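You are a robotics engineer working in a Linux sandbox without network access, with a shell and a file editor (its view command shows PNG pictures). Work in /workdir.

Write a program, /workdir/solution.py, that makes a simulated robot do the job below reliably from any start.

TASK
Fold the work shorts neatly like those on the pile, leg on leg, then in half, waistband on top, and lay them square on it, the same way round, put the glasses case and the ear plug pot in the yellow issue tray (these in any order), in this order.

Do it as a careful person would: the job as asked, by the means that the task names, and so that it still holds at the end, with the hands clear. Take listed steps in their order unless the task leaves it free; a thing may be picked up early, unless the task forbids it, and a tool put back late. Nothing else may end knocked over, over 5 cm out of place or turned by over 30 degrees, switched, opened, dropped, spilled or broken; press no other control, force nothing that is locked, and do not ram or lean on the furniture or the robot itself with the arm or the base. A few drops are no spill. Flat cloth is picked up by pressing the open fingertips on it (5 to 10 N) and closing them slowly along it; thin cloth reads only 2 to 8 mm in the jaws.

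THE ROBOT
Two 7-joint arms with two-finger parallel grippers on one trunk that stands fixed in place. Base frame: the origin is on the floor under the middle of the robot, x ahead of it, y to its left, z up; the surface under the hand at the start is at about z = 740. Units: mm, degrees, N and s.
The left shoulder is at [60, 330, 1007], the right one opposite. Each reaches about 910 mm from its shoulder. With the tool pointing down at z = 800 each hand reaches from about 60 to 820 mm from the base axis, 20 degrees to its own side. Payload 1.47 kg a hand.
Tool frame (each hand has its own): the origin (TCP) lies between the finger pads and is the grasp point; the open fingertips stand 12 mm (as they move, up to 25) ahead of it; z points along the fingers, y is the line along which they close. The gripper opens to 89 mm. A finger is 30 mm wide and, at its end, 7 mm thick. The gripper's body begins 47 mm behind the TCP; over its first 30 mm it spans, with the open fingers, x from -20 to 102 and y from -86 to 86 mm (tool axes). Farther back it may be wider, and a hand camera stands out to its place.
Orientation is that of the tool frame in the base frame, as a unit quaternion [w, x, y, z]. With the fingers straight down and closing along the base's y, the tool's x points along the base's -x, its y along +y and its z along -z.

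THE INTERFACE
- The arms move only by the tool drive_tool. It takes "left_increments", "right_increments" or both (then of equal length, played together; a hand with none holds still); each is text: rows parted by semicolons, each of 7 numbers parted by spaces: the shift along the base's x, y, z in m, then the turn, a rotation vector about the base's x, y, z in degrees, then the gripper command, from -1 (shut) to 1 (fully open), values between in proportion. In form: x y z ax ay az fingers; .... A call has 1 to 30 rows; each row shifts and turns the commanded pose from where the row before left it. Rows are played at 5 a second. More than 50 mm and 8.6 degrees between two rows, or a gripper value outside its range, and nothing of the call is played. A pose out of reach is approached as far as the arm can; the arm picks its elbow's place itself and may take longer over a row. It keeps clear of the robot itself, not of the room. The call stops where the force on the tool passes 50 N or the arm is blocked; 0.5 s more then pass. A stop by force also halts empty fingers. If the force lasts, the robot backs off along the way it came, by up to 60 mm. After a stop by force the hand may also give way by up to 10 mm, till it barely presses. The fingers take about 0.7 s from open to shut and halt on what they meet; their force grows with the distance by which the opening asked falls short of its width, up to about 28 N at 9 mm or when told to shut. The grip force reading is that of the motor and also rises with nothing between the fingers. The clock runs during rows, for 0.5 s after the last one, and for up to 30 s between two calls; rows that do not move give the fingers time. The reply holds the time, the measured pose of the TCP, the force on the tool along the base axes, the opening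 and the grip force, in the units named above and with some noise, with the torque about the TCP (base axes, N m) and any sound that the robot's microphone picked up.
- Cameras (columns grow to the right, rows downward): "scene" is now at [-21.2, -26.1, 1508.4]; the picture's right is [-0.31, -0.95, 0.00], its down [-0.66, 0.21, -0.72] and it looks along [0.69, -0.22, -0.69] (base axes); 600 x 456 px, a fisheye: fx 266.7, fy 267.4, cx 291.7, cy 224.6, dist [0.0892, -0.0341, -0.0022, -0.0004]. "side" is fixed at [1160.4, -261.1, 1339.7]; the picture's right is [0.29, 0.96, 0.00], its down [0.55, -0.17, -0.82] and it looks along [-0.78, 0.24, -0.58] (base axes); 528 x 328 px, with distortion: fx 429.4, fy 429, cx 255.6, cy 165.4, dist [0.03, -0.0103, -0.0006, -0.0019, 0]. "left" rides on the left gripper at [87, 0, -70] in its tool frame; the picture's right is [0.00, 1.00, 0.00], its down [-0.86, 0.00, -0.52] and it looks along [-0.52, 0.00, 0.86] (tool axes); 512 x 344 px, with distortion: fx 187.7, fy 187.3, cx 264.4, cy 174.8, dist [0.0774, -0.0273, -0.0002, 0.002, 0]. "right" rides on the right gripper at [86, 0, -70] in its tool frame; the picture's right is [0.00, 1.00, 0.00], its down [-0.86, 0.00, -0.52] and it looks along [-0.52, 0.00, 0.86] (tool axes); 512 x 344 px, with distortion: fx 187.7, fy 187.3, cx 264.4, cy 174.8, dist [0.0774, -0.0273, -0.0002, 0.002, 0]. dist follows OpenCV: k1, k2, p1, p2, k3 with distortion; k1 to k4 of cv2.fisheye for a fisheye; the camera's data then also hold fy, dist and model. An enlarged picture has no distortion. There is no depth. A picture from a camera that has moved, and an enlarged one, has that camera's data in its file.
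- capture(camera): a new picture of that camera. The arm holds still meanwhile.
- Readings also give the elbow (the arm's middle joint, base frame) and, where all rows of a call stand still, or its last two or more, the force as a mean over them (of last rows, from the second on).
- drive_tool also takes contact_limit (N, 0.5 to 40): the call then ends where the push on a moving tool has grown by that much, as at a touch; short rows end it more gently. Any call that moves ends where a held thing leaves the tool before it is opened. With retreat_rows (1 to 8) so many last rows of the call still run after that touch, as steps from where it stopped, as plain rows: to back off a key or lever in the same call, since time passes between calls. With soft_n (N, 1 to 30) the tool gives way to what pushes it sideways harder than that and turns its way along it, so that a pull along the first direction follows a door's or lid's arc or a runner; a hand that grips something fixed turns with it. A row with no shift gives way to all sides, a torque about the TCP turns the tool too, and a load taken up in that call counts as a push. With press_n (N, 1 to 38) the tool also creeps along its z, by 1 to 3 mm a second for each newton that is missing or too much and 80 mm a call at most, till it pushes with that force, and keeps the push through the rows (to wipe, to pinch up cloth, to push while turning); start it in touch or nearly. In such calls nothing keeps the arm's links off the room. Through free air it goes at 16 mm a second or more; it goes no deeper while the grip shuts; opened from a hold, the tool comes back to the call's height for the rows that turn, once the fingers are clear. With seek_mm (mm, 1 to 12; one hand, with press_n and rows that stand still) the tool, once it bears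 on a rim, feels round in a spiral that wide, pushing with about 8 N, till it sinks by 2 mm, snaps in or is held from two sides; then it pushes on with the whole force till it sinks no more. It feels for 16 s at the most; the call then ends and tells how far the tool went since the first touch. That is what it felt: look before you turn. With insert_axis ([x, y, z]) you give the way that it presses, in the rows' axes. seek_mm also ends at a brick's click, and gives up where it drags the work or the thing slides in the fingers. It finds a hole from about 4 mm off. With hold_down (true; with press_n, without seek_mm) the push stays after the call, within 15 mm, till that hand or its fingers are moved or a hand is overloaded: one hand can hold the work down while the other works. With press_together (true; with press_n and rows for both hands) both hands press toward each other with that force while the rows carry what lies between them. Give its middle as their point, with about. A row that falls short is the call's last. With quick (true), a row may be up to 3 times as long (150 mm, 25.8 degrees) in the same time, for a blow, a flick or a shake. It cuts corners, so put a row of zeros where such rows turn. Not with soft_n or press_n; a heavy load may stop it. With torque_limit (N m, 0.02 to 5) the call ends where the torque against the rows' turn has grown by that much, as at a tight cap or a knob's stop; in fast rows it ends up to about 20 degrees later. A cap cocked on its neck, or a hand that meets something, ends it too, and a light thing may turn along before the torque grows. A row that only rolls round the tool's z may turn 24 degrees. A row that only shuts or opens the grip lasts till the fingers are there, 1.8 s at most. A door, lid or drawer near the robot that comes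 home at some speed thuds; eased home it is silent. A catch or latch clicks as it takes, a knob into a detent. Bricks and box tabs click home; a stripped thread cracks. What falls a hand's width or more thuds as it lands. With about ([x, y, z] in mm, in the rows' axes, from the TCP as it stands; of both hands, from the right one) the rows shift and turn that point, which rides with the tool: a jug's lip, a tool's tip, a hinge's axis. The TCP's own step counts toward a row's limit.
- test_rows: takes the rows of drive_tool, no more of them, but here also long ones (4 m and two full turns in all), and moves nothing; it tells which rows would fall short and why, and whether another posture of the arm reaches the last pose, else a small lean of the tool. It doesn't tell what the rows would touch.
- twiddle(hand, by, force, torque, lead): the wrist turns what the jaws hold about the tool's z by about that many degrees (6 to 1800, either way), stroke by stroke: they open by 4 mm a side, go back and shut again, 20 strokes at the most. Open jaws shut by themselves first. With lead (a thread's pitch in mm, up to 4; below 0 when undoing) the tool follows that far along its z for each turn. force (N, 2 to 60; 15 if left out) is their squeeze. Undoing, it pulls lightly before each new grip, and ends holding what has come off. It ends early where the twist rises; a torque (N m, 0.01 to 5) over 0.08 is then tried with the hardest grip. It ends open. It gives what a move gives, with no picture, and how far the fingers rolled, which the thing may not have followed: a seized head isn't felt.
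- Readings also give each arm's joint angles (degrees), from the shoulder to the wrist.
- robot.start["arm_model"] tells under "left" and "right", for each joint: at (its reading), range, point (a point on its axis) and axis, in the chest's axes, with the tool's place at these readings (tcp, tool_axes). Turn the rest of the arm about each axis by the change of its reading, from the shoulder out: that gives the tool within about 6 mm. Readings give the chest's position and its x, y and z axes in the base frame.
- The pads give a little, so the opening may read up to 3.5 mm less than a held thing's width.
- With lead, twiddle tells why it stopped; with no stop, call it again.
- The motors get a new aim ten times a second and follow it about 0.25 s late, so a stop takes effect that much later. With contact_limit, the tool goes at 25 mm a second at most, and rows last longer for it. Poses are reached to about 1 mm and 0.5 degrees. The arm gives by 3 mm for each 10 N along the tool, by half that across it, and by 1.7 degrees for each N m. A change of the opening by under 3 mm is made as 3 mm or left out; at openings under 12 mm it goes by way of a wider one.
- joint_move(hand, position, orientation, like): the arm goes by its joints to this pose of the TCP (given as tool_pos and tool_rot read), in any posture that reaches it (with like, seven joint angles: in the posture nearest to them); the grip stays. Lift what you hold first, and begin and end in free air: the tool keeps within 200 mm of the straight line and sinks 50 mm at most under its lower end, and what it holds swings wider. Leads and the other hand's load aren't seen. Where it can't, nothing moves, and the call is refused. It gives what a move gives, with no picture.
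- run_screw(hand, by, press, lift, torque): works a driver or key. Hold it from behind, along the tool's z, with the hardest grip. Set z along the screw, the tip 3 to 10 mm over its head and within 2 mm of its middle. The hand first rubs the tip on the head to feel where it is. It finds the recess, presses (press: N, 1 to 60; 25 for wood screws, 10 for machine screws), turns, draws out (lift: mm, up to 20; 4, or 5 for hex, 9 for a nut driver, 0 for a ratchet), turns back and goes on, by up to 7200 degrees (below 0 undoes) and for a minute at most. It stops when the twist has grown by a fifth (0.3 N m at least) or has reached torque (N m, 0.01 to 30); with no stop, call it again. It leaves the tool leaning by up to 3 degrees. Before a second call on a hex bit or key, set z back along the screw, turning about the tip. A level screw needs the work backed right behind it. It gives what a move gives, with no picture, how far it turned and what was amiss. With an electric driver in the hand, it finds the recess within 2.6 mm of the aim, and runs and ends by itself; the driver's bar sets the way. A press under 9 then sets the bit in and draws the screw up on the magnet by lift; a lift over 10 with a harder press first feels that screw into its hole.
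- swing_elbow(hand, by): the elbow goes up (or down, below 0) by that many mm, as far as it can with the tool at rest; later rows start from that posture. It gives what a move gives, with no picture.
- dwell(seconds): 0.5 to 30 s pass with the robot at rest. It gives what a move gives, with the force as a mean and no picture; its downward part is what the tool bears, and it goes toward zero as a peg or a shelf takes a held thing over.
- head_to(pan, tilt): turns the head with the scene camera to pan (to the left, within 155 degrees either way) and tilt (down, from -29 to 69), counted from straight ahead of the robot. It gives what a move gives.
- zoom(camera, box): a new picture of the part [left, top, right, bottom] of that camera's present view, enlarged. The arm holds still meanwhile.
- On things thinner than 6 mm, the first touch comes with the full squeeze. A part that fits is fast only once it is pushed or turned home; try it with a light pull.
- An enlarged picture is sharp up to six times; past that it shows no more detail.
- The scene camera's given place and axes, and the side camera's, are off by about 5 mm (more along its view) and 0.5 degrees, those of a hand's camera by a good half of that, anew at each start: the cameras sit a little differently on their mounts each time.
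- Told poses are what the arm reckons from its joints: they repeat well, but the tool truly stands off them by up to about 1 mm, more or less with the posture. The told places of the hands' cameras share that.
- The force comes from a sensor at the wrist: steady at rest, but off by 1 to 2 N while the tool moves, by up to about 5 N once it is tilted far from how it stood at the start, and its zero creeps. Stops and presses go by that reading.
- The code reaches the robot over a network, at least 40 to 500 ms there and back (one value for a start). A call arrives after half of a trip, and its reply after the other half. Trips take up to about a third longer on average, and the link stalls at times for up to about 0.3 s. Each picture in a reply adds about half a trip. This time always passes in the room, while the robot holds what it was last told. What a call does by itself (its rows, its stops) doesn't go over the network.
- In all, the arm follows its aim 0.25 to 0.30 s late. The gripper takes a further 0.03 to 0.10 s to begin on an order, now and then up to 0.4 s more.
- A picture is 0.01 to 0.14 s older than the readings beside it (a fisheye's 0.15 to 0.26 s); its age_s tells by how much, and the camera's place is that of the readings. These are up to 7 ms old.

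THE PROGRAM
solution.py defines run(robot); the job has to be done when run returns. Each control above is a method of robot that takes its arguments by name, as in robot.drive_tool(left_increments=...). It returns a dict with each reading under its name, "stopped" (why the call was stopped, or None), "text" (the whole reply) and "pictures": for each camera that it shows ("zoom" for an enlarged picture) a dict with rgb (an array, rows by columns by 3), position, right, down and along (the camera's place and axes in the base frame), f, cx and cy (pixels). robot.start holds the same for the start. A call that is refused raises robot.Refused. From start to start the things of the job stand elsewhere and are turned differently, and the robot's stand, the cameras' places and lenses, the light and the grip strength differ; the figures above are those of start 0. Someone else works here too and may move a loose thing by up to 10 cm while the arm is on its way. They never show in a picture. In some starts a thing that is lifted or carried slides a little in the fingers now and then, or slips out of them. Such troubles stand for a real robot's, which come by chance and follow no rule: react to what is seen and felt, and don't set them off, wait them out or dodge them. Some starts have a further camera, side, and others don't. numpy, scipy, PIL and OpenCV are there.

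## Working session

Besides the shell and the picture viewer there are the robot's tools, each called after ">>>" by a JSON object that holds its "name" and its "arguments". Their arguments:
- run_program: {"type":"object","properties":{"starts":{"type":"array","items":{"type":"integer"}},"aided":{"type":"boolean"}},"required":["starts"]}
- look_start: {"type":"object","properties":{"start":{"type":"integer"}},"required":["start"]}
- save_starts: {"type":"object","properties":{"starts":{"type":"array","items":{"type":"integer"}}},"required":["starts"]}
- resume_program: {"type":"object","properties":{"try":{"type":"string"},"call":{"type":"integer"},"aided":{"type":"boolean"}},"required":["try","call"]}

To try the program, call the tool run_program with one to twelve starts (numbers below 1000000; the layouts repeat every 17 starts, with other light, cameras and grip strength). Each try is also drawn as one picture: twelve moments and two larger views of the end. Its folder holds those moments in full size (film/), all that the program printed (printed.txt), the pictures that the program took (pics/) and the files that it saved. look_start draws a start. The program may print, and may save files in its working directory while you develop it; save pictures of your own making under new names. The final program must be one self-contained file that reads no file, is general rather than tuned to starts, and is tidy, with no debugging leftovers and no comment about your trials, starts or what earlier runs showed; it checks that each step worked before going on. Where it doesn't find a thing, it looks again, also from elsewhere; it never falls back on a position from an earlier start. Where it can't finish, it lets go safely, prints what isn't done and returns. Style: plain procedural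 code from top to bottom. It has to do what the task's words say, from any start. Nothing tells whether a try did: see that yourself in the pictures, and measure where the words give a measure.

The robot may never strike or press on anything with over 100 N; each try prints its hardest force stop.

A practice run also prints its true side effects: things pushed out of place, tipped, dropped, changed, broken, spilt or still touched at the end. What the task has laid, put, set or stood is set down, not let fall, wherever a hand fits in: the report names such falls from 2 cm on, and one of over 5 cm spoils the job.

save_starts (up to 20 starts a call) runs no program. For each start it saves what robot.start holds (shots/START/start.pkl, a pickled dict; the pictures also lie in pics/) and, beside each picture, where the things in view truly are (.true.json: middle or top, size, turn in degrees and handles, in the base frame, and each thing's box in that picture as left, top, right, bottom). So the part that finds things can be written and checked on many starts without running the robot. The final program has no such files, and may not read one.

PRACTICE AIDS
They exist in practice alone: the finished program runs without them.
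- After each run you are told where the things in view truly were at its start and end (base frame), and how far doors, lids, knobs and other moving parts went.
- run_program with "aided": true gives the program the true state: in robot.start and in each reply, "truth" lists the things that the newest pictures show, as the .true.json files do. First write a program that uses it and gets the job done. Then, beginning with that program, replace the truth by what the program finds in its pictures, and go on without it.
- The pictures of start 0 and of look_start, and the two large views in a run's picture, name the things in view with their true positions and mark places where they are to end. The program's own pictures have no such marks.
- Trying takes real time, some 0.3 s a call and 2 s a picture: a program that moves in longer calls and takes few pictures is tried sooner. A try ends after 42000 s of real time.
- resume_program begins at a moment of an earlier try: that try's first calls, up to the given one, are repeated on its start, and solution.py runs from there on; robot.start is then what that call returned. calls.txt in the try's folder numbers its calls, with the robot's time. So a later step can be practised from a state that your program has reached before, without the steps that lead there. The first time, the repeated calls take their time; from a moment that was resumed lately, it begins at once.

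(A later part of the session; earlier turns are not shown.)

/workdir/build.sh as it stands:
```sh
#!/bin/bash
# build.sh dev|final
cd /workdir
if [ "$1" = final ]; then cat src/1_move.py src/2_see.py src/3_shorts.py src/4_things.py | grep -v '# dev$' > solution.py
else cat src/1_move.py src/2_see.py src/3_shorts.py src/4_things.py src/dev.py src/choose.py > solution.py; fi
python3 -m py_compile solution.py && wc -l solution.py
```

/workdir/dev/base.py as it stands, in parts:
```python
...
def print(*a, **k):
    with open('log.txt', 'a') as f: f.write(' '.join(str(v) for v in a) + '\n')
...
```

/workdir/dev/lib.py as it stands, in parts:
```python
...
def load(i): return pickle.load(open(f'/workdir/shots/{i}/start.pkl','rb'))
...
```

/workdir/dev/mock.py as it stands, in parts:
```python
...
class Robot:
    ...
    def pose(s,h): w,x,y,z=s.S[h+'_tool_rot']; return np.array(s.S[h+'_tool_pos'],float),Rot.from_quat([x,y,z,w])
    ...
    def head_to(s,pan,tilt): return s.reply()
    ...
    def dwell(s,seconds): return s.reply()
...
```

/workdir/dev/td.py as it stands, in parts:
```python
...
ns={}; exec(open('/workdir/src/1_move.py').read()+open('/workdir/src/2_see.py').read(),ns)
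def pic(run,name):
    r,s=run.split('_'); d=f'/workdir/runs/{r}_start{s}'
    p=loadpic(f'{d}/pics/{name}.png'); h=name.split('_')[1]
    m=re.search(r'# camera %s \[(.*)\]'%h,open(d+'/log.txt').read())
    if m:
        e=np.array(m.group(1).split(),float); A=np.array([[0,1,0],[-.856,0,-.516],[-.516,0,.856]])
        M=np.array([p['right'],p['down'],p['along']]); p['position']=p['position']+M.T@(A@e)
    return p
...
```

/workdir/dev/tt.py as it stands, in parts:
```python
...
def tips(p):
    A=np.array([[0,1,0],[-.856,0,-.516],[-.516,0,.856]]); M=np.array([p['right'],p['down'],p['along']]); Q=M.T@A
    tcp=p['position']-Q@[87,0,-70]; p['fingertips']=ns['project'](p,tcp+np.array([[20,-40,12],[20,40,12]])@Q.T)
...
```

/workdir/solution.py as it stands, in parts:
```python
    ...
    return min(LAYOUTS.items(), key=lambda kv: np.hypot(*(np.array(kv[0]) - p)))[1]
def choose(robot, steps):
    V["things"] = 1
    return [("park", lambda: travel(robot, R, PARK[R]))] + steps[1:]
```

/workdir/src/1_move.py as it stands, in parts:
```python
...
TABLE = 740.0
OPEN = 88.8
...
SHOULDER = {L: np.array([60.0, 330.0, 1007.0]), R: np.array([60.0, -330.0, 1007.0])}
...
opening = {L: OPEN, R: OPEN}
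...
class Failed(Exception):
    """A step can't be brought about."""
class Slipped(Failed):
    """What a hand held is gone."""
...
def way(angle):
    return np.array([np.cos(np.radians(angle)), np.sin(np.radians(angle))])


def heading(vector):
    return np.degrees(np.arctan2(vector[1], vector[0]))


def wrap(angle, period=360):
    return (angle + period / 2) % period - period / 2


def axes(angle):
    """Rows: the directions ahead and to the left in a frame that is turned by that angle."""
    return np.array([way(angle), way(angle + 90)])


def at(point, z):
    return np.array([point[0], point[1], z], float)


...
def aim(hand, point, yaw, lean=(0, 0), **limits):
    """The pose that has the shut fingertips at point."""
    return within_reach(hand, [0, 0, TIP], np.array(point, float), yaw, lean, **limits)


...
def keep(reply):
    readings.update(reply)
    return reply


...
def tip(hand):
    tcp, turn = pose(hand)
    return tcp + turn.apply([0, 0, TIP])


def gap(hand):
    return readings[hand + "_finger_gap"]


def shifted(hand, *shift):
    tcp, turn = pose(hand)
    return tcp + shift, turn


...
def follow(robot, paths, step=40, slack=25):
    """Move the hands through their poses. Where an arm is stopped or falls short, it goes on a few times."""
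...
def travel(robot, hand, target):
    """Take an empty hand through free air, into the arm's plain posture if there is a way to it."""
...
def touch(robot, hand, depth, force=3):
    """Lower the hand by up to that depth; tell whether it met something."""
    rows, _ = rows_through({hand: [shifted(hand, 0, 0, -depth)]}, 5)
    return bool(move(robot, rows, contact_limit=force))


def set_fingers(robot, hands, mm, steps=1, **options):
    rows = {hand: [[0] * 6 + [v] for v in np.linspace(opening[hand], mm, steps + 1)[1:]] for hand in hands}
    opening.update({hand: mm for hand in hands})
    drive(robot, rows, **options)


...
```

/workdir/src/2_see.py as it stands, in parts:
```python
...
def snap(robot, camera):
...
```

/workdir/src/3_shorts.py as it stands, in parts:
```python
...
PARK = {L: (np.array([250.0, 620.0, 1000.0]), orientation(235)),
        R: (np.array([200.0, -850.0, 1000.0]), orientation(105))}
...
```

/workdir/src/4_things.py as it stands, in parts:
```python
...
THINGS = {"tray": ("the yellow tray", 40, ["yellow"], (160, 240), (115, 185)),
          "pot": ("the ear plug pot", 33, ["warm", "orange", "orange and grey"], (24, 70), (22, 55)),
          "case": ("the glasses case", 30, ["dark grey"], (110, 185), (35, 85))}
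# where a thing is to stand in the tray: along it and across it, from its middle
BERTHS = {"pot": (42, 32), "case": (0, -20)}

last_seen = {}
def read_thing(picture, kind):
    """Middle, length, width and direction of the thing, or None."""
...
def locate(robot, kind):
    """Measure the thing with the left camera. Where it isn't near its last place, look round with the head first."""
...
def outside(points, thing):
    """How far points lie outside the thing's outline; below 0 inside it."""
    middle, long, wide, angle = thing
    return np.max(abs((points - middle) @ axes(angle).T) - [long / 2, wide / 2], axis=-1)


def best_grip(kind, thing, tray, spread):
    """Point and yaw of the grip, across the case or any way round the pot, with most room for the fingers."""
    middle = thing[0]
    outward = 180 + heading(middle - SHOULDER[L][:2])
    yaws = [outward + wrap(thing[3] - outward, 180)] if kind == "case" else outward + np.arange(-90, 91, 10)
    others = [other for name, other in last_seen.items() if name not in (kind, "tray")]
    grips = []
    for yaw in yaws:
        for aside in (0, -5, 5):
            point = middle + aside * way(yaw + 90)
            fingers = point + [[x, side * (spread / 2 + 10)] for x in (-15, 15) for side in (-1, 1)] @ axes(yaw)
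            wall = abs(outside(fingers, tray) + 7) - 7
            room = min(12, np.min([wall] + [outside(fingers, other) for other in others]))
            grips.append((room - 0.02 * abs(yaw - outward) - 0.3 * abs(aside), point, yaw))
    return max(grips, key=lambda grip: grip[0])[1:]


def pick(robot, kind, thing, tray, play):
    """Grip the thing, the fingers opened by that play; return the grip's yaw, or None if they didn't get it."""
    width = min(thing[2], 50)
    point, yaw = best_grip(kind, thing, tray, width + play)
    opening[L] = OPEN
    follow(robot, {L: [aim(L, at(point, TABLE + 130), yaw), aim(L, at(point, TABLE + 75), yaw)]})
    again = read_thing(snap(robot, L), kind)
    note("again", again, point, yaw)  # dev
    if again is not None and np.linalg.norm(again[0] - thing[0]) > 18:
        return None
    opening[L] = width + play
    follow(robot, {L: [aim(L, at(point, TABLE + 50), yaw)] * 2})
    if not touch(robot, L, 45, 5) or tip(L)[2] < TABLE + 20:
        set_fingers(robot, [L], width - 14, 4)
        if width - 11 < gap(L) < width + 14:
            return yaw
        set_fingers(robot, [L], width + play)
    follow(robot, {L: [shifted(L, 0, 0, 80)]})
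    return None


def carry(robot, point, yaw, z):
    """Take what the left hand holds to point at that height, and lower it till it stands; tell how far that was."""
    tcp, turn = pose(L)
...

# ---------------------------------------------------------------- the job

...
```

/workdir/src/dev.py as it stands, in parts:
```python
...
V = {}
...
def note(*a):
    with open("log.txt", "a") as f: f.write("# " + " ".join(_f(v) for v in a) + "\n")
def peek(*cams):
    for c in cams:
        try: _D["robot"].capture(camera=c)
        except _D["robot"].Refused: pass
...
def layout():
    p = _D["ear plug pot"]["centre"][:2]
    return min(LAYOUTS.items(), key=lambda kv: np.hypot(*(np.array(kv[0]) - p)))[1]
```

```bash
cd /workdir && cat > dev/fp.py <<'EOF'
import sys; sys.path.insert(0,'/workdir/dev')
from tt import *
import json
for d in sorted(glob.glob('/workdir/runs/%s_start*'%sys.argv[1])):
    s=int(d.split('start')[1]); run=sys.argv[1]+'_%d'%s
    T={a['name']:np.array(a.get('centre',a.get('top'))[:2]) for a in json.load(open(f'/workdir/shots/{s%17}/pics/000_scene.true.json'))['things']}
    for f in glob.glob(f'/workdir/shots/{s%17}/pics/*.true.json'): T.update({a['name']:np.array(a.get('centre',a.get('top'))[:2]) for a in json.load(open(f))['things']})
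    tr=T['issue tray']; ok={'tray':[tr],'pot':[T['ear plug pot'],tr+[42,32]],'case':[T['glasses case'],tr+[0,-20]]}
    names=sorted(x.split('/')[-1][:-4] for x in glob.glob(d+'/pics/*.png'))
    k=max(i for i,n in enumerate(names) if n.endswith('right')); out=[]
    for n in names[k+1:]:
        p=pic(run,n)
        if n.endswith('left'):
            tips(p)
            if p['position'][2]<960: continue
        for kind in ok:
            x=ns['read_thing'](p,kind)
            if x and min(np.linalg.norm(x[0]-q) for q in ok[kind])>22: out.append('%s %s %s %dx%d'%(n,kind,x[0],x[1],x[2]))
        for pts in ns['patches'](p,773,'orange and grey',400):
            m,l,w,a=ns['box'](pts)
            if 24<l<70 and 22<w<55 and len(pts)*4>.6*l*w and min(np.linalg.norm(m-q) for q in ok['pot'])>25: out.append('OG %s %s %dx%d'%(n,m,l,w))
    print(run,out)
EOF
python3 dev/fp.py 018
```

```text
018_20 ['135_left case [382. 243.] 136x52', '137_left case [372. 245.] 135x46']
018_23 ['099_scene tray [516.  62.] 222x158', '106_left tray [503.  98.] 229x126']
018_26 ['123_left pot [351. 389.] 64x22', 'OG 123_left [351. 389.] 64x22']
018_28 ['143_left tray [534.  92.] 193x115']
018_33 []
018_35 ['113_left pot [298. 196.] 44x41', 'OG 113_left [306. 198.] 63x38', '115_left pot [295. 198.] 43x41', 'OG 115_left [295. 206.] 55x38', '117_left pot [294. 195.] 42x40', 'OG 117_left [295. 195.] 38x38', '128_left pot [385. 227.] 44x40', 'OG 128_left [390. 230.] 52x38', '130_left pot [381. 231.] 44x40', 'OG 130_left [380. 237.] 52x36', '132_left pot [380. 226.] 42x41', 'OG 132_left [377. 226.] 44x38']
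018_36 []
018_38 []Traceback (most recent call last):
  File "/workdir/dev/fp.py", line 8, in <module>
    tr=T['issue tray']; ok={'tray':[tr],'pot':[T['ear plug pot'],tr+[42,32]],'case':[T['glasses case'],tr+[0,-20]]}
       ~^^^^^^^^^^^^^^
KeyError: 'issue tray'
```

```bash
cd /workdir && sed -i 's/(24, 70), (22, 55))/(27, 64), (26, 55))/' src/4_things.py && cat > src/choose.py <<'EOF'
_carry = carry
def carry(robot, point, yaw, z):
    kind = "pot" if gap(L) < 42 else "case"
    f = V.get("drop " + kind)
    if f is not None:
        del V["drop " + kind]
        tray = last_seen["tray"]; a = tip(L)[:2]
        ts = np.linspace(0, 1, 200); P = a + ts[:, None] * (point - a)
        k = np.argmin(abs(outside(P, tray) - f)) if f > -99 else 199
        y0 = 180 + heading(pose(L)[1].apply([1, 0, 0])); y0 = yaw + wrap(y0 - yaw)
        tcp, turn = pose(L)
        follow(robot, {L: [(tcp + [0, 0, z - tip(L)[2]], turn), aim(L, at(P[k], z), y0 + ts[k] * (yaw - y0))]}, 25)
        w = opening[L]; set_fingers(robot, [L], gap(L) + 10); robot.dwell(seconds=1); set_fingers(robot, [L], w)
        note("DROPPED", kind, f)
        raise Slipped("test")
    return _carry(robot, point, yaw, z)
def choose(robot, steps):
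    V["things"] = 1
    V.update({0: {"drop pot": -5}, 2: {"drop pot": 5}, 3: {"drop pot": -20}, 4: {"drop pot": -45, "drop case": -100}, 5: {"drop case": -10}, 7: {"drop case": -35},
              8: {"drop case": 15}, 9: {"drop pot": -100, "drop case": -50}}.get(layout(), {}))
    return [("park", lambda: travel(robot, R, PARK[R]))] + steps[1:]
EOF
python3 - <<'EOF'
p='/workdir/src/choose.py'; s=open(p).read()
s=s.replace('''    V.update({0:''','''    travel(robot, L, PARK[L]); keep(robot.head_to(pan=10, tilt=58)); snap(robot, "scene")
    V.update({0:''').replace("def choose(robot, steps):\n","def choose(robot, steps):\n")
open(p,'w').write(s)
EOF
./build.sh dev && python3 dev/mock.py
```

```text
920 solution.py
Done: the shorts lie folded on the pile, and the pot and the case are in the tray.
```

>>> {"name": "run_program", "arguments": {"starts": [28,35,51,53,54,55,56,58,59,60], "aided": true}}

```text
start 28: the program ran to its end; ended at 73 s after 45 calls; force stops 0; side effects: none; picture: runs/019_start28/film.png
truly, at the start (base frame, mm): blue work shorts middle [538.0, -355.0, 743.0], its own corners (two of the hem, then the upper outer ends) [[300.0, -38.0, 747.0], [300.0, -672.0, 746.0], [779.0, -553.0, 747.0], [779.0, -161.0, 751.0]], the middle of its top edge [780.0, -355.0, 742.0], 100% lying open; glasses case middle [420.0, 77.0, 756.0], turned 160.0 degrees; yellow issue tray top [590.0, 65.0, 744.0], turned 0.0 degrees; ear plug pot middle [311.0, 57.0, 756.0], turned 149.0 degrees; issue tray middle [590.0, 65.0, 760.0], turned 0.0 degrees
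truly, at the end (base frame, mm): blue work shorts middle [538.0, -355.0, 743.0], its own corners (two of the hem, then the upper outer ends) [[300.0, -38.0, 747.0], [300.0, -672.0, 746.0], [779.0, -553.0, 747.0], [779.0, -161.0, 751.0]], the middle of its top edge [780.0, -355.0, 742.0], 100% lying open; glasses case middle [585.0, 47.0, 760.0], turned 91.0 degrees; yellow issue tray top [590.0, 65.0, 744.0], turned 0.0 degrees; ear plug pot middle [629.0, 95.0, 760.0], turned 106.0 degrees; issue tray middle [590.0, 65.0, 760.0], turned 0.0 degrees; folded work shorts middle [533.0, -859.0, 764.0], turned -85.0 degrees; folded work shorts middle [516.0, -871.0, 748.0], turned -88.0 degrees
Done: the shorts lie folded on the pile, and the pot and the case are in the tray.

start 35: the program ran to its end; ended at 70 s after 49 calls; force stops 0; side effects: none; picture: runs/019_start35/film.png
truly, at the start (base frame, mm): blue work shorts middle [488.0, -155.0, 743.0], its own corners (two of the hem, then the upper outer ends) [[250.0, 162.0, 747.0], [250.0, -472.0, 746.0], [729.0, -353.0, 747.0], [729.0, 39.0, 751.0]], the middle of its top edge [730.0, -155.0, 742.0], 100% lying open; glasses case middle [344.0, 396.0, 756.0], turned 7.0 degrees; yellow issue tray top [540.0, 265.0, 744.0], turned 0.0 degrees; ear plug pot middle [352.0, 194.0, 756.0], turned 43.0 degrees; issue tray middle [540.0, 265.0, 760.0], turned 0.0 degrees
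truly, at the end (base frame, mm): blue work shorts middle [488.0, -155.0, 743.0], its own corners (two of the hem, then the upper outer ends) [[250.0, 162.0, 746.0], [250.0, -472.0, 746.0], [730.0, -354.0, 746.0], [729.0, 40.0, 750.0]], the middle of its top edge [730.0, -155.0, 742.0], 100% lying open; glasses case middle [534.0, 245.0, 760.0], turned 90.0 degrees; yellow issue tray top [540.0, 265.0, 744.0], turned 0.0 degrees; ear plug pot middle [580.0, 293.0, 760.0], turned -22.0 degrees; issue tray middle [540.0, 265.0, 760.0], turned 0.0 degrees; folded work shorts middle [460.0, -652.0, 764.0], turned -86.0 degrees; folded work shorts middle [443.0, -664.0, 748.0], turned -88.0 degrees
Done: the shorts lie folded on the pile, and the pot and the case are in the tray.

start 51: the program ran to its end; ended at 102 s after 68 calls; force stops 0; side effects: none; picture: runs/019_start51/film.png
truly, at the start (base frame, mm): blue work shorts middle [638.0, -305.0, 743.0], its own corners (two of the hem, then the upper outer ends) [[400.0, 12.0, 747.0], [400.0, -622.0, 746.0], [879.0, -503.0, 747.0], [879.0, -111.0, 751.0]], the middle of its top edge [880.0, -305.0, 742.0], 100% lying open; glasses case middle [502.0, 221.0, 756.0], turned -55.0 degrees; yellow issue tray top [690.0, 115.0, 744.0], turned 0.0 degrees; ear plug pot middle [519.0, 112.0, 756.0], turned -174.0 degrees; issue tray middle [690.0, 115.0, 760.0], turned 0.0 degrees
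truly, at the end (base frame, mm): blue work shorts middle [638.0, -305.0, 743.0], its own corners (two of the hem, then the upper outer ends) [[400.0, 12.0, 747.0], [400.0, -622.0, 746.0], [879.0, -503.0, 747.0], [879.0, -111.0, 751.0]], the middle of its top edge [880.0, -305.0, 742.0], 100% lying open; glasses case middle [689.0, 97.0, 760.0], turned -90.0 degrees; yellow issue tray top [690.0, 115.0, 744.0], turned 0.0 degrees; ear plug pot middle [731.0, 147.0, 762.0], turned 143.0 degrees; issue tray middle [690.0, 115.0, 760.0], turned 0.0 degrees; folded work shorts middle [580.0, -823.0, 764.0], turned -90.0 degrees; folded work shorts middle [561.0, -837.0, 748.0], turned -92.0 degrees
Done: the shorts lie folded on the pile, and the pot and the case are in the tray.

start 53: the program ran to its end; ended at 83 s after 57 calls; force stops 0; side effects: none; picture: runs/019_start53/film.png
truly, at the start (base frame, mm): blue work shorts middle [588.0, -205.0, 743.0], its own corners (two of the hem, then the upper outer ends) [[350.0, 112.0, 747.0], [350.0, -522.0, 746.0], [829.0, -403.0, 747.0], [829.0, -11.0, 751.0]], the middle of its top edge [830.0, -205.0, 742.0], 100% lying open; glasses case middle [447.0, 172.0, 756.0], turned 64.0 degrees; yellow issue tray top [640.0, 215.0, 744.0], turned 0.0 degrees; ear plug pot middle [429.0, 270.0, 756.0], turned 2.0 degrees; issue tray middle [640.0, 215.0, 760.0], turned 0.0 degrees
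truly, at the end (base frame, mm): blue work shorts middle [588.0, -205.0, 743.0], its own corners (two of the hem, then the upper outer ends) [[350.0, 112.0, 747.0], [350.0, -522.0, 746.0], [829.0, -403.0, 747.0], [829.0, -11.0, 751.0]], the middle of its top edge [830.0, -205.0, 742.0], 100% lying open; glasses case middle [640.0, 199.0, 760.0], turned 90.0 degrees; yellow issue tray top [640.0, 215.0, 744.0], turned 0.0 degrees; ear plug pot middle [685.0, 254.0, 761.0], turned 142.0 degrees; issue tray middle [640.0, 215.0, 760.0], turned 0.0 degrees; folded work shorts middle [520.0, -724.0, 764.0], turned -92.0 degrees; folded work shorts middle [500.0, -734.0, 748.0], turned -95.0 degrees
Done: the shorts lie folded on the pile, and the pot and the case are in the tray.

start 54: the program ran to its end; ended at 103 s after 57 calls; force stops 0; side effects: issue tray was pushed out of place; picture: runs/019_start54/film.png
truly, at the start (base frame, mm): blue work shorts middle [538.0, -305.0, 743.0], its own corners (two of the hem, then the upper outer ends) [[300.0, 12.0, 747.0], [300.0, -622.0, 746.0], [779.0, -503.0, 747.0], [779.0, -111.0, 751.0]], the middle of its top edge [780.0, -305.0, 742.0], 100% lying open; glasses case middle [352.0, 166.0, 756.0], turned -5.0 degrees; yellow issue tray top [590.0, 115.0, 744.0], turned 0.0 degrees; ear plug pot middle [426.0, 120.0, 756.0], turned -66.0 degrees; issue tray middle [590.0, 115.0, 760.0], turned 0.0 degrees
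truly, at the end (base frame, mm): blue work shorts middle [538.0, -305.0, 742.0], its own corners (two of the hem, then the upper outer ends) [[300.0, 13.0, 745.0], [300.0, -623.0, 745.0], [780.0, -504.0, 746.0], [779.0, -110.0, 750.0]], the middle of its top edge [780.0, -305.0, 742.0], 100% lying open; glasses case middle [569.0, 78.0, 760.0], turned 1.0 degrees; yellow issue tray top [588.0, 76.0, 744.0], turned 91.0 degrees; ear plug pot middle [631.0, 146.0, 763.0], turned 2.0 degrees; issue tray middle [588.0, 76.0, 760.0], turned 91.0 degrees; folded work shorts middle [554.0, -798.0, 764.0], turned -88.0 degrees; folded work shorts middle [535.0, -813.0, 748.0], turned -91.0 degrees
Done: the shorts lie folded on the pile, and the pot and the case are in the tray.

start 55: the program ran to its end; ended at 159 s after 73 calls; force stops 0; side effects: issue tray was pushed out of place; picture: runs/019_start55/film.png
truly, at the start (base frame, mm): blue work shorts middle [638.0, -255.0, 743.0], its own corners (two of the hem, then the upper outer ends) [[400.0, 62.0, 747.0], [400.0, -572.0, 746.0], [879.0, -453.0, 747.0], [879.0, -61.0, 751.0]], the middle of its top edge [880.0, -255.0, 742.0], 100% lying open; glasses case middle [528.0, 270.0, 756.0], turned 175.0 degrees; yellow issue tray top [690.0, 165.0, 744.0], turned 0.0 degrees; ear plug pot middle [526.0, 147.0, 756.0], turned -111.0 degrees; issue tray middle [690.0, 165.0, 760.0], turned 0.0 degrees
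truly, at the end (base frame, mm): blue work shorts middle [638.0, -255.0, 743.0], its own corners (two of the hem, then the upper outer ends) [[400.0, 62.0, 747.0], [400.0, -572.0, 746.0], [879.0, -453.0, 747.0], [879.0, -61.0, 751.0]], the middle of its top edge [880.0, -255.0, 742.0], 100% lying open; glasses case middle [800.0, 145.0, 760.0], turned 90.0 degrees; yellow issue tray top [801.0, 164.0, 744.0], turned -1.0 degrees; ear plug pot middle [734.0, 196.0, 760.0], turned -126.0 degrees; issue tray middle [801.0, 164.0, 760.0], turned -1.0 degrees
Done: the shorts lie folded on the pile, and the pot and the case are in the tray.

start 56: the program ran to its end; ended at 79 s after 57 calls; force stops 0; side effects: none; picture: runs/019_start56/film.png
truly, at the start (base frame, mm): blue work shorts middle [538.0, -305.0, 743.0], its own corners (two of the hem, then the upper outer ends) [[300.0, 12.0, 747.0], [300.0, -622.0, 746.0], [779.0, -503.0, 747.0], [779.0, -111.0, 751.0]], the middle of its top edge [780.0, -305.0, 742.0], 100% lying open; glasses case middle [422.0, 237.0, 756.0], turned -153.0 degrees; yellow issue tray top [590.0, 115.0, 744.0], turned 0.0 degrees; ear plug pot middle [439.0, 43.0, 756.0], turned -63.0 degrees; issue tray middle [590.0, 115.0, 760.0], turned 0.0 degrees
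truly, at the end (base frame, mm): blue work shorts middle [538.0, -305.0, 743.0], its own corners (two of the hem, then the upper outer ends) [[300.0, 12.0, 747.0], [300.0, -622.0, 746.0], [779.0, -503.0, 747.0], [779.0, -111.0, 751.0]], the middle of its top edge [780.0, -305.0, 742.0], 100% lying open; glasses case middle [599.0, 95.0, 760.0], turned 90.0 degrees; yellow issue tray top [590.0, 115.0, 744.0], turned 0.0 degrees; ear plug pot middle [633.0, 148.0, 760.0], turned -127.0 degrees; issue tray middle [590.0, 115.0, 760.0], turned 0.0 degrees; folded work shorts middle [564.0, -814.0, 764.0], turned -86.0 degrees; folded work shorts middle [546.0, -827.0, 748.0], turned -89.0 degrees
Done: the shorts lie folded on the pile, and the pot and the case are in the tray.

start 58: the program ran to its end; ended at 99 s after 66 calls; force stops 0; side effects: issue glasses was dropped, not set down; glasses case was let fall 8 cm into its place; picture: runs/019_start58/film.png
truly, at the start (base frame, mm): blue work shorts middle [588.0, -305.0, 743.0], its own corners (two of the hem, then the upper outer ends) [[350.0, 12.0, 747.0], [350.0, -622.0, 746.0], [829.0, -503.0, 747.0], [829.0, -111.0, 751.0]], the middle of its top edge [830.0, -305.0, 742.0], 100% lying open; glasses case middle [405.0, 140.0, 756.0], turned -107.0 degrees; yellow issue tray top [640.0, 115.0, 744.0], turned 0.0 degrees; ear plug pot middle [376.0, 256.0, 756.0], turned 99.0 degrees; issue tray middle [640.0, 115.0, 760.0], turned 0.0 degrees
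truly, at the end (base frame, mm): blue work shorts middle [588.0, -305.0, 743.0], its own corners (two of the hem, then the upper outer ends) [[350.0, 12.0, 747.0], [350.0, -622.0, 746.0], [829.0, -503.0, 747.0], [829.0, -111.0, 751.0]], the middle of its top edge [830.0, -305.0, 742.0], 100% lying open; glasses case middle [649.0, 94.0, 760.0], turned -90.0 degrees; yellow issue tray top [640.0, 115.0, 744.0], turned 0.0 degrees; ear plug pot middle [684.0, 148.0, 760.0], turned 22.0 degrees; issue tray middle [640.0, 115.0, 760.0], turned 0.0 degrees; folded work shorts middle [547.0, -837.0, 764.0], turned -88.0 degrees; folded work shorts middle [529.0, -851.0, 748.0], turned -90.0 degrees
Done: the shorts lie folded on the pile, and the pot and the case are in the tray.

start 59: the program ran to its end; ended at 127 s after 74 calls; force stops 0; side effects: none; picture: runs/019_start59/film.png
truly, at the start (base frame, mm): blue work shorts middle [538.0, -205.0, 743.0], its own corners (two of the hem, then the upper outer ends) [[300.0, 112.0, 747.0], [300.0, -522.0, 746.0], [779.0, -403.0, 747.0], [779.0, -11.0, 751.0]], the middle of its top edge [780.0, -205.0, 742.0], 100% lying open; glasses case middle [366.0, 337.0, 756.0], turned -1.0 degrees; yellow issue tray top [590.0, 215.0, 744.0], turned 0.0 degrees; ear plug pot middle [409.0, 211.0, 756.0], turned 97.0 degrees; issue tray middle [590.0, 215.0, 760.0], turned 0.0 degrees
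truly, at the end (base frame, mm): blue work shorts middle [538.0, -205.0, 743.0], its own corners (two of the hem, then the upper outer ends) [[300.0, 112.0, 747.0], [300.0, -522.0, 746.0], [779.0, -403.0, 747.0], [779.0, -11.0, 751.0]], the middle of its top edge [780.0, -205.0, 742.0], 100% lying open; glasses case middle [590.0, 195.0, 768.0], turned -78.0 degrees; yellow issue tray top [590.0, 215.0, 744.0], turned 0.0 degrees; ear plug pot middle [631.0, 245.0, 760.0], turned 28.0 degrees; issue tray middle [590.0, 215.0, 760.0], turned 0.0 degrees; folded work shorts middle [511.0, -714.0, 764.0], turned -82.0 degrees; folded work shorts middle [496.0, -725.0, 748.0], turned -85.0 degrees
Done: the shorts lie folded on the pile, and the pot and the case are in the tray.

start 60: the program ran to its end; ended at 157 s after 89 calls; force stops 0; side effects: issue glasses was dropped, not set down; glasses case was let fall 6 cm into its place; picture: runs/019_start60/film.png
truly, at the start (base frame, mm): blue work shorts middle [488.0, -255.0, 743.0], its own corners (two of the hem, then the upper outer ends) [[250.0, 62.0, 747.0], [250.0, -572.0, 746.0], [729.0, -453.0, 747.0], [729.0, -61.0, 751.0]], the middle of its top edge [730.0, -255.0, 742.0], 100% lying open; glasses case middle [309.0, 217.0, 756.0], turned 142.0 degrees; yellow issue tray top [540.0, 165.0, 744.0], turned 0.0 degrees; ear plug pot middle [335.0, 98.0, 756.0], turned 153.0 degrees; issue tray middle [540.0, 165.0, 760.0], turned 0.0 degrees
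truly, at the end (base frame, mm): blue work shorts middle [488.0, -255.0, 743.0], its own corners (two of the hem, then the upper outer ends) [[250.0, 62.0, 747.0], [250.0, -572.0, 746.0], [729.0, -453.0, 747.0], [729.0, -61.0, 751.0]], the middle of its top edge [730.0, -255.0, 742.0], 100% lying open; glasses case middle [542.0, 144.0, 760.0], turned 90.0 degrees; yellow issue tray top [540.0, 165.0, 744.0], turned 0.0 degrees; ear plug pot middle [587.0, 195.0, 760.0], turned 103.0 degrees; issue tray middle [540.0, 165.0, 760.0], turned 0.0 degrees; folded work shorts middle [457.0, -777.0, 764.0], turned -93.0 degrees; folded work shorts middle [437.0, -786.0, 748.0], turned -95.0 degrees
Done: the shorts lie folded on the pile, and the pot and the case are in the tray.
```

```bash
cd /workdir; show(){ echo "== $1"; sed -n "/DROPPED $2/,\$p" runs/019_start$1/log.txt | sed 's/ j\[[^]]*\]//g; s/ ln[0-9]*//; s/ | L//; s/tray (\[.*//; s/; the commanded pose is now the measured one//' | grep -v -E 'look/follow|snap left$' | cut -c5-190 | head -$3; }; show 54 pot 16; show 55 pot 14; show 58 case 24
```

```text
== 54
OPPED pot -20
  36.0 follow/move  [511,130,886] F[0,0,0] g39.9 <pot [511,124,882] y-71 t31>
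  37.8 follow/move  [542,135,945] F[0,0,0] g88.4 <pot [654,69,762] y-93 t88>
  39.4 follow/move  [588,92,938] F[0,0,0] g88.4
und pot ([655.3  69.8] 46.9 40.4 5.2) 
  42.3 follow/move  [655,65,815] F[0,0,0] g88.4
ain ([652.  68.] 50.0 38.0 0.0) [655.9  64.8] 186.4
  43.9 follow/move  [656,65,789] F[0,0,0] g60.4
  46.6 touch/move  [656,65,744] F[0,0,0] g60.4
  58.1 pick/set_fingers  [656,65,747] F[1,0,3] g42.2 <pot [657,68,766] y-85 t88> <tray [583,105,761] y7 t1>
  61.6 follow/move  [636,145,798] F[0,0,-1] g40.9 <pot [633,146,817] y0 t89> <tray [589,77,806] y91 t6>
   0.0 carry/peek left <pot [632,146,816] y0 t89> <tray [588,76,805] y91 t6>
  65.0 touch/move  [636,145,752] F[1,0,2] g41.2 <pot [634,146,773] y0 t89> <tray [589,76,764] y91 t4>
  66.3 put_in_tray/set_fingers  [635,145,752] F[0,0,0] g51.2 <pot [631,145,762] y2 t88> <tray [588,76,760] y91 t0>
  68.3 follow/move  [635,146,842] F[0,0,0] g51.2
  72.1 follow/move  [543,135,945] F[0,1,0] g88.8
== 55
OPPED pot -45
  44.5 follow/move  [631,173,888] F[0,0,0] g27.6
  47.4 follow/move  [635,179,944] F[0,-1,0] g88.8
  50.0 follow/move  [566,207,938] F[0,-1,1] g88.8
und pot ([619. 194.] 45.8 43.0 45.0) 
  55.0 follow/move  [613,194,815] F[0,0,0] g88.8
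ain ([621. 191.] 52.0 40.0 -90.0) [614.  194.3] 86.3
  57.4 follow/move  [614,194,790] F[0,0,0] g62.7
  60.5 touch/move  [614,194,745] F[0,0,0] g62.7
  72.2 pick/set_fingers  [615,195,747] F[-1,2,3] g41.7 <pot [617,194,763] y-125 t4> <tray [688,164,760] y-1 t0>
  75.6 follow/move  [729,197,797] F[0,0,-1] g40.5 <pot [732,196,814] y-124 t1> <tray [802,165,802] y-1 t6>
   0.0 carry/peek left <pot [732,196,814] y-125 t1>
  79.5 touch/move  [730,196,760] F[1,0,0] g40.5 <pot [732,196,776] y-125 t0> <tray [802,164,767] y-1 t5>
  81.0 put_in_tray/set_fingers  [728,196,759] F[0,0,0] g50.4 <pot [734,196,760] y-126 t0> <tray [801,164,760] y-1 t0>
== 58
OPPED case -35
  75.5 follow/move  [574,91,888] F[0,0,-1] g48.1 <case [595,90,872] y-92 t18>
  77.2 follow/move  [590,133,945] F[0,0,0] g88.4 <case [620,105,778] y-109 t15> <pot [684,148,760] y22 t0>
  78.7 follow/move  [566,124,935] F[0,0,1] g88.7
und case ([617.5 103.3] 138.2 48.6 -20.6) 
  81.0 follow/move  [619,107,815] F[0,0,1] g88.7
ain None [619.2 108. ] 159.4
  82.4 follow/move  [619,109,790] F[0,1,0] g62.3
  85.0 touch/move  [619,108,744] F[-1,0,0] g62.3
  86.7 pick/set_fingers  [620,108,745] F[0,0,4] g47.6 <case [622,107,778] y-110 t15>
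  88.6 follow/move  [640,94,797] F[-1,0,0] g47.6 <case [643,94,829] y-90 t15>
   0.0 carry/peek left <case [644,94,829] y-90 t15>
  92.2 touch/move  [641,94,745] F[0,0,0] g47.6 <case [645,94,778] y-90 t15>
  93.3 put_in_tray/set_fingers  [641,95,745] F[0,0,0] g57.7 <case [649,94,760] y-90 t0>
  95.2 follow/move  [641,95,835] F[0,0,0] g57.7
  96.9 follow/move  [589,133,945] F[0,0,1] g88.7
  98.4 follow/move  [599,114,935] F[0,0,0] g88.7
und case ([650.  92.] 130.0 42.0 0.0) 
```

```bash
cd /workdir && show(){ echo "== $1"; sed -n "/DROPPED $2/,\$p" runs/019_start$1/log.txt | sed 's/ j\[[^]]*\]//g; s/ ln[0-9]*//; s/ | L//; s/tray (\[.*//; s/; the commanded pose is now the measured one//' | grep -E '<|found|touch|STOP' | cut -c5-170 | head -$3; }; show 60 case 12; show 55 case 9; show 56 case 9; show 59 case 14; grep -h STOP runs/019*/log.txt | cut -c1-150; grep -h peek runs/019_start{28,35,51,53,56}/log.txt | cut -c1-120
```

```text
== 60
 104.3 follow/move  [491,161,886] F[0,0,-1] g47.9 <case [501,165,871] y102 t17>
 106.4 follow/move  [492,183,946] F[0,0,0] g88.7 <case [518,164,778] y65 t15>
und case ([519. 165.] 140.6 49.4 -26.6) 
und case ([518.8 164.6] 140.7 49.3 -27.1) 
und case ([519.4 164.8] 139.7 49.4 -26.6) 
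und case ([519. 165.] 140.6 49.4 -26.6) 
 139.8 touch/move  [519,165,745] F[0,0,0] g61.5
 141.8 pick/set_fingers  [519,165,745] F[0,0,0] g50.0 <case [520,166,778] y65 t15>
 144.1 follow/move  [544,145,797] F[0,0,-1] g50.0 <case [545,145,830] y91 t14>
   0.0 carry/peek left <case [545,145,831] y91 t14>
 148.3 touch/move  [544,145,744] F[0,0,-1] g49.6 <case [544,145,777] y91 t13>
 149.9 put_in_tray/set_fingers  [544,145,744] F[0,0,0] g59.2 <case [542,144,760] y90 t0>
== 55
und case ([802.2 148.8] 133.9 43.4 6.9) 
 141.3 touch/move  [802,154,744] F[0,0,1] g63.6
 143.7 pick/set_fingers  [803,154,747] F[0,1,4] g48.9 <case [804,156,761] y97 t2>
 145.5 follow/move  [799,144,796] F[-1,0,-1] g48.3 <case [800,145,810] y90 t1>
   0.0 carry/peek left <case [800,145,809] y90 t1>
 149.9 touch/move  [799,144,747] F[0,0,1] g48.3 <case [800,145,761] y90 t1>
 151.5 put_in_tray/set_fingers  [799,144,747] F[0,0,0] g58.5 <case [800,145,760] y90 t0>
und case ([800. 144.] 134.0 42.0 0.0) 
== 56
  56.0 follow/move  [497,175,887] F[0,0,0] g48.1 <case [498,174,886] y-126 t0>
  57.2 follow/move  [538,136,945] F[1,0,0] g88.4 <case [559,90,783] y139 t161> <pot [631,146,760] y-125 t0>
und case ([554.  89.] 144.1 53.8 49.5) 
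  65.6 touch/move  [550,92,745] F[0,0,0] g70.3 <case [559,91,783] y139 t161>
  67.6 pick/set_fingers  [550,92,745] F[0,0,0] g48.7 <case [554,97,782] y141 t162> <pot [633,148,760] y-127 t0>
  70.2 follow/move  [589,96,797] F[0,0,-1] g48.7 <case [596,97,834] y91 t162>
  73.5 touch/move  [590,97,745] F[0,0,-1] g48.3 <case [596,97,781] y90 t164>
  74.5 put_in_tray/set_fingers  [589,96,744] F[0,-1,0] g58.4 <case [599,95,760] y90 t180>
und case ([599.  96.] 132.0 42.0 0.0) 
== 59
und case ([444.9 289.3] 141.8 35.6 69.9) 
  85.4 touch/move  [439,291,745] F[0,0,0] g56.1
  87.8 pick/set_fingers  [440,291,745] F[0,0,0] g32.1 <case [440,292,764] y159 t91>
  91.2 follow/move  [589,195,797] F[0,0,-2] g32.1 <case [589,194,816] y76 t90>
   0.0 carry/peek left <case [589,195,816] y73 t90>
  94.9 touch/move  [589,195,749] F[0,0,0] g32.1 <case [590,195,768] y90 t90>
  96.2 put_in_tray/set_fingers  [589,195,749] F[0,0,0] g42.3 <case [590,195,768] y-78 t90>
 41   62.3 pick/set_fingers  | L [599,212,745] ln0 F[0,0,1] g47.5 j[-18,37,33,108,-28,44,-32] STOP stopped in row 2 (left hand): the held thing left t
 18    0.0 carry/peek left <pot [629,96,808] y106 t0>
 38    0.0 carry/peek left <case [585,48,807] y92 t0>
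 18    0.0 carry/peek left
 36    0.0 carry/peek left
 43    0.0 carry/peek left <pot [731,147,810] y143 t88>
 61    0.0 carry/peek left <case [689,97,808] y-90 t0>
 32    0.0 carry/peek left <pot [685,254,807] y142 t180>
 50    0.0 carry/peek left
 18    0.0 carry/peek left
 50    0.0 carry/peek left
```

```bash
cd /workdir && grep -h -E 'set_down/touch' runs/01[3-8]*/log.txt | sed 's/.*L \[[^,]*,[^,]*,\([0-9]*\)\].* g\([0-9]*\).*/\1/' | sort | uniq -c | tr '\n' ' '; echo; grep -h -E '^# (found|again)' runs/018_start20/log.txt | cut -c1-70 | tail -6; grep -l "left the tool" runs/01[3-8]*/log.txt | xargs grep -h "put_in_tray.*left the tool" | wc -l
```

```text
      1 745       6 746      40 747      14 748       1 749       1 751       1 756       1 775 
# found pot ([630. 155.] 37.4 26.0 45.0) tray ([590. 117.] 202.0 152.0
# found case ([353.2 166.8] 134.0 47.0 85.2) tray ([590. 116.] 202.0 1
# again ([352.4 160.9] 133.4 45.5 84.9) [353.2 166.8] 85.2
# found case ([371.9 244.9] 135.9 46.5 85.9) tray ([591. 116.] 200.0 1
# again ([372.  241.1] 133.6 45.6 85.7) [371.9 244.9] 85.9
# found case ([595.  97.] 132.0 44.0 0.0) tray ([591. 116.] 200.0 150.
2
```

```bash
cd /workdir && grep -B6 -E 'set_down/touch.*,(756|751)\]' runs/01[3-8]*/log.txt | grep -E 'touch|set_fingers' | sed 's/ j\[[^]]*\]//g' | cut -c1-130; python3 - <<'EOF'
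p='src/4_things.py'; s=open(p).read()
s=s.replace('(27, 64), (26, 55))','(24, 58), (22, 55))')
a=s.index("def best_grip"); b=s.index("# ---------------------------------------------------------------- the job")
s=s[:a]+'''def best_grip(kind, thing, tray, spread):
    """Room, point and yaw of the grip, across the case or any way round the pot, with most room for the fingers."""
    middle = thing[0]
    outward = 180 + heading(middle - SHOULDER[L][:2])
    yaws = [outward + wrap(thing[3] - outward, 180)] if kind == "case" else outward + np.arange(-90, 91, 10)
    others = [other for name, other in last_seen.items() if name not in (kind, "tray")]
    grips = []
    for yaw in yaws:
        for aside in (0, -5, 5):
            point = middle + aside * way(yaw + 90)
            fingers = point + [[x, side * (spread / 2 + 10)] for x in (-15, 15) for side in (-1, 1)] @ axes(yaw)
            wall = outside(fingers, tray) if outside(middle, tray) > -7 else -TRAY_WALL - outside(fingers, tray)
            room = min(12, np.min([wall] + [outside(fingers, other) for other in others]))
            grips.append((room - 0.02 * abs(yaw - outward) - 0.3 * abs(aside), point, yaw))
    return max(grips, key=lambda grip: grip[0])


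def pick(robot, kind, thing, point, yaw, spread):
    """Grip the thing with the left hand; tell whether the fingers got it."""
    opening[L] = OPEN
    follow(robot, {L: [aim(L, at(point, TABLE + 130), yaw), aim(L, at(point, TABLE + 75), yaw)]})
    again = read_thing(snap(robot, L), kind)
    note("again", again, point, yaw)  # dev
    if again is not None and abs(again[1] - thing[1]) < 12 and np.linalg.norm(again[0] - thing[0]) > 18:
        return False
    opening[L] = spread
    follow(robot, {L: [aim(L, at(point, TABLE + 55), yaw)] * 2})
    if not touch(robot, L, 50, 5) or tip(L)[2] < TABLE + 20:
        set_fingers(robot, [L], min(thing[2], 48) - 16, 4)
        if gap(L) > opening[L] + 3:
            return True
        set_fingers(robot, [L], spread)
    follow(robot, {L: [shifted(L, 0, 0, 80)]})
    return False


def carry(robot, point, yaw, z):
    """Take what the left hand holds to point at that height, and lower it till it stands; tell how far that was."""
    follow(robot, {L: [shifted(L, 0, 0, z - tip(L)[2]), aim(L, at(point, z), yaw)]}, 25)
    peek(L)  # dev
    touch(robot, L, 85)
    return z - tip(L)[2]


def berth(kind, tray):
    """Where the thing is to stand: the pot toward a corner of the tray, the case along the side away from the pot."""
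    ahead, left = axes(tray[3])
    if kind == "pot":
        return tray[0] + 42 * ahead + 32 * left
    return tray[0] - np.copysign(20, left @ (last_seen["pot"][0] - tray[0])) * left


def put_in_tray(robot, kind):
    """Set the thing down in the tray. If it slips on the way, take it up again, also from within the tray."""
    released = inside = False
    for play in (22, 18, 14, 22, 12, 28, 16, 20):
        tray = locate(robot, "tray")
        try:
            thing = locate(robot, kind)
        except Failed:
            if released:  # it is nowhere on the bench, and doesn't stand out against the tray
                return
            raise
        spread = min(thing[2], 50) + play
        room, point, yaw = best_grip(kind, thing, tray, spread)
        note("found", kind, thing, "room", room, "tray", tray)  # dev
        inside = outside(thing[0], tray) < -20
        if inside and (released or room < -12):
            return
        released = False
        if not pick(robot, kind, thing, point, yaw, spread):
            continue
        inside, z = False, tip(L)[2] + THINGS["tray"][1] + 18
        try:
            released = carry(robot, berth(kind, tray), yaw + wrap(tray[3] + 90 * (kind == "pot") - yaw, 180), z) > 40
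            if not released:
                carry(robot, point, yaw, z)
        except Slipped:
            pass
        last_seen[kind] = (tip(L)[:2], *thing[1:])
        set_fingers(robot, [L], max(gap(L), thing[2]) + 10, 2)
        follow(robot, {L: [pose(L), shifted(L, 0, 0, 90)]}, 20)
    if not (inside or released):
        raise Failed("can't get " + THINGS[kind][0] + " into the tray")


'''+s[b:]
s=s.replace('''# where a thing is to stand in the tray: along it and across it, from its middle
BERTHS = {"pot": (42, 32), "case": (0, -20)}
''','''TRAY_WALL = 14.0
''')
s=s.replace("max(gap(L), thing[2]) + 10, 2)","min(max(gap(L), thing[2]) + 10, OPEN), 2)")
open(p,'w').write(s)
p='src/choose.py'; s=open(p).read()
s=s.replace('''; robot.dwell(seconds=1); set_fingers(robot, [L], w)''','''; robot.dwell(seconds=1)''')
s=s[:s.index("    V.update({0:")]+'''    V.update({0: {"drop pot": -15, "drop case": -60}, 2: {"drop pot": -30}, 3: {"drop pot": -20}, 4: {"drop pot": -45, "drop case": -100}, 5: {"drop case": 40}, 7: {"drop case": -35},
              8: {"drop case": 0}, 9: {"drop pot": -100, "drop case": -50}, 16: {"drop case": -5}, 12: {"drop pot": 12, "drop case": -20}}.get(layout(), {}))
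    return [("park", lambda: travel(robot, R, PARK[R]))] + steps[1:]
'''
open(p,'w').write(s)
EOF
./build.sh dev && python3 dev/mock.py
```

```text
runs/017_start22/log.txt-122  248.4 pick/touch  | L [376,266,743] ln0 F[0,0,0] g69.6
runs/017_start22/log.txt-123  250.4 pick/set_fingers  | L [376,266,743] ln0 F[0,0,0] g48.0
runs/017_start22/log.txt:127  257.6 set_down/touch  | L [591,96,756] ln0 F[0,0,0] g48.0
runs/018_start35/log.txt-130  233.8 pick/touch  | L [347,397,744] ln0 F[0,0,1] g72.0
runs/018_start35/log.txt-131  235.5 pick/set_fingers  | L [347,397,744] ln0 F[0,0,1] g48.0
runs/018_start35/log.txt:135  242.3 set_down/touch  | L [540,247,751] ln0 F[0,0,0] g48.0
921 solution.py
Done: the shorts lie folded on the pile, and the pot and the case are in the tray.
```

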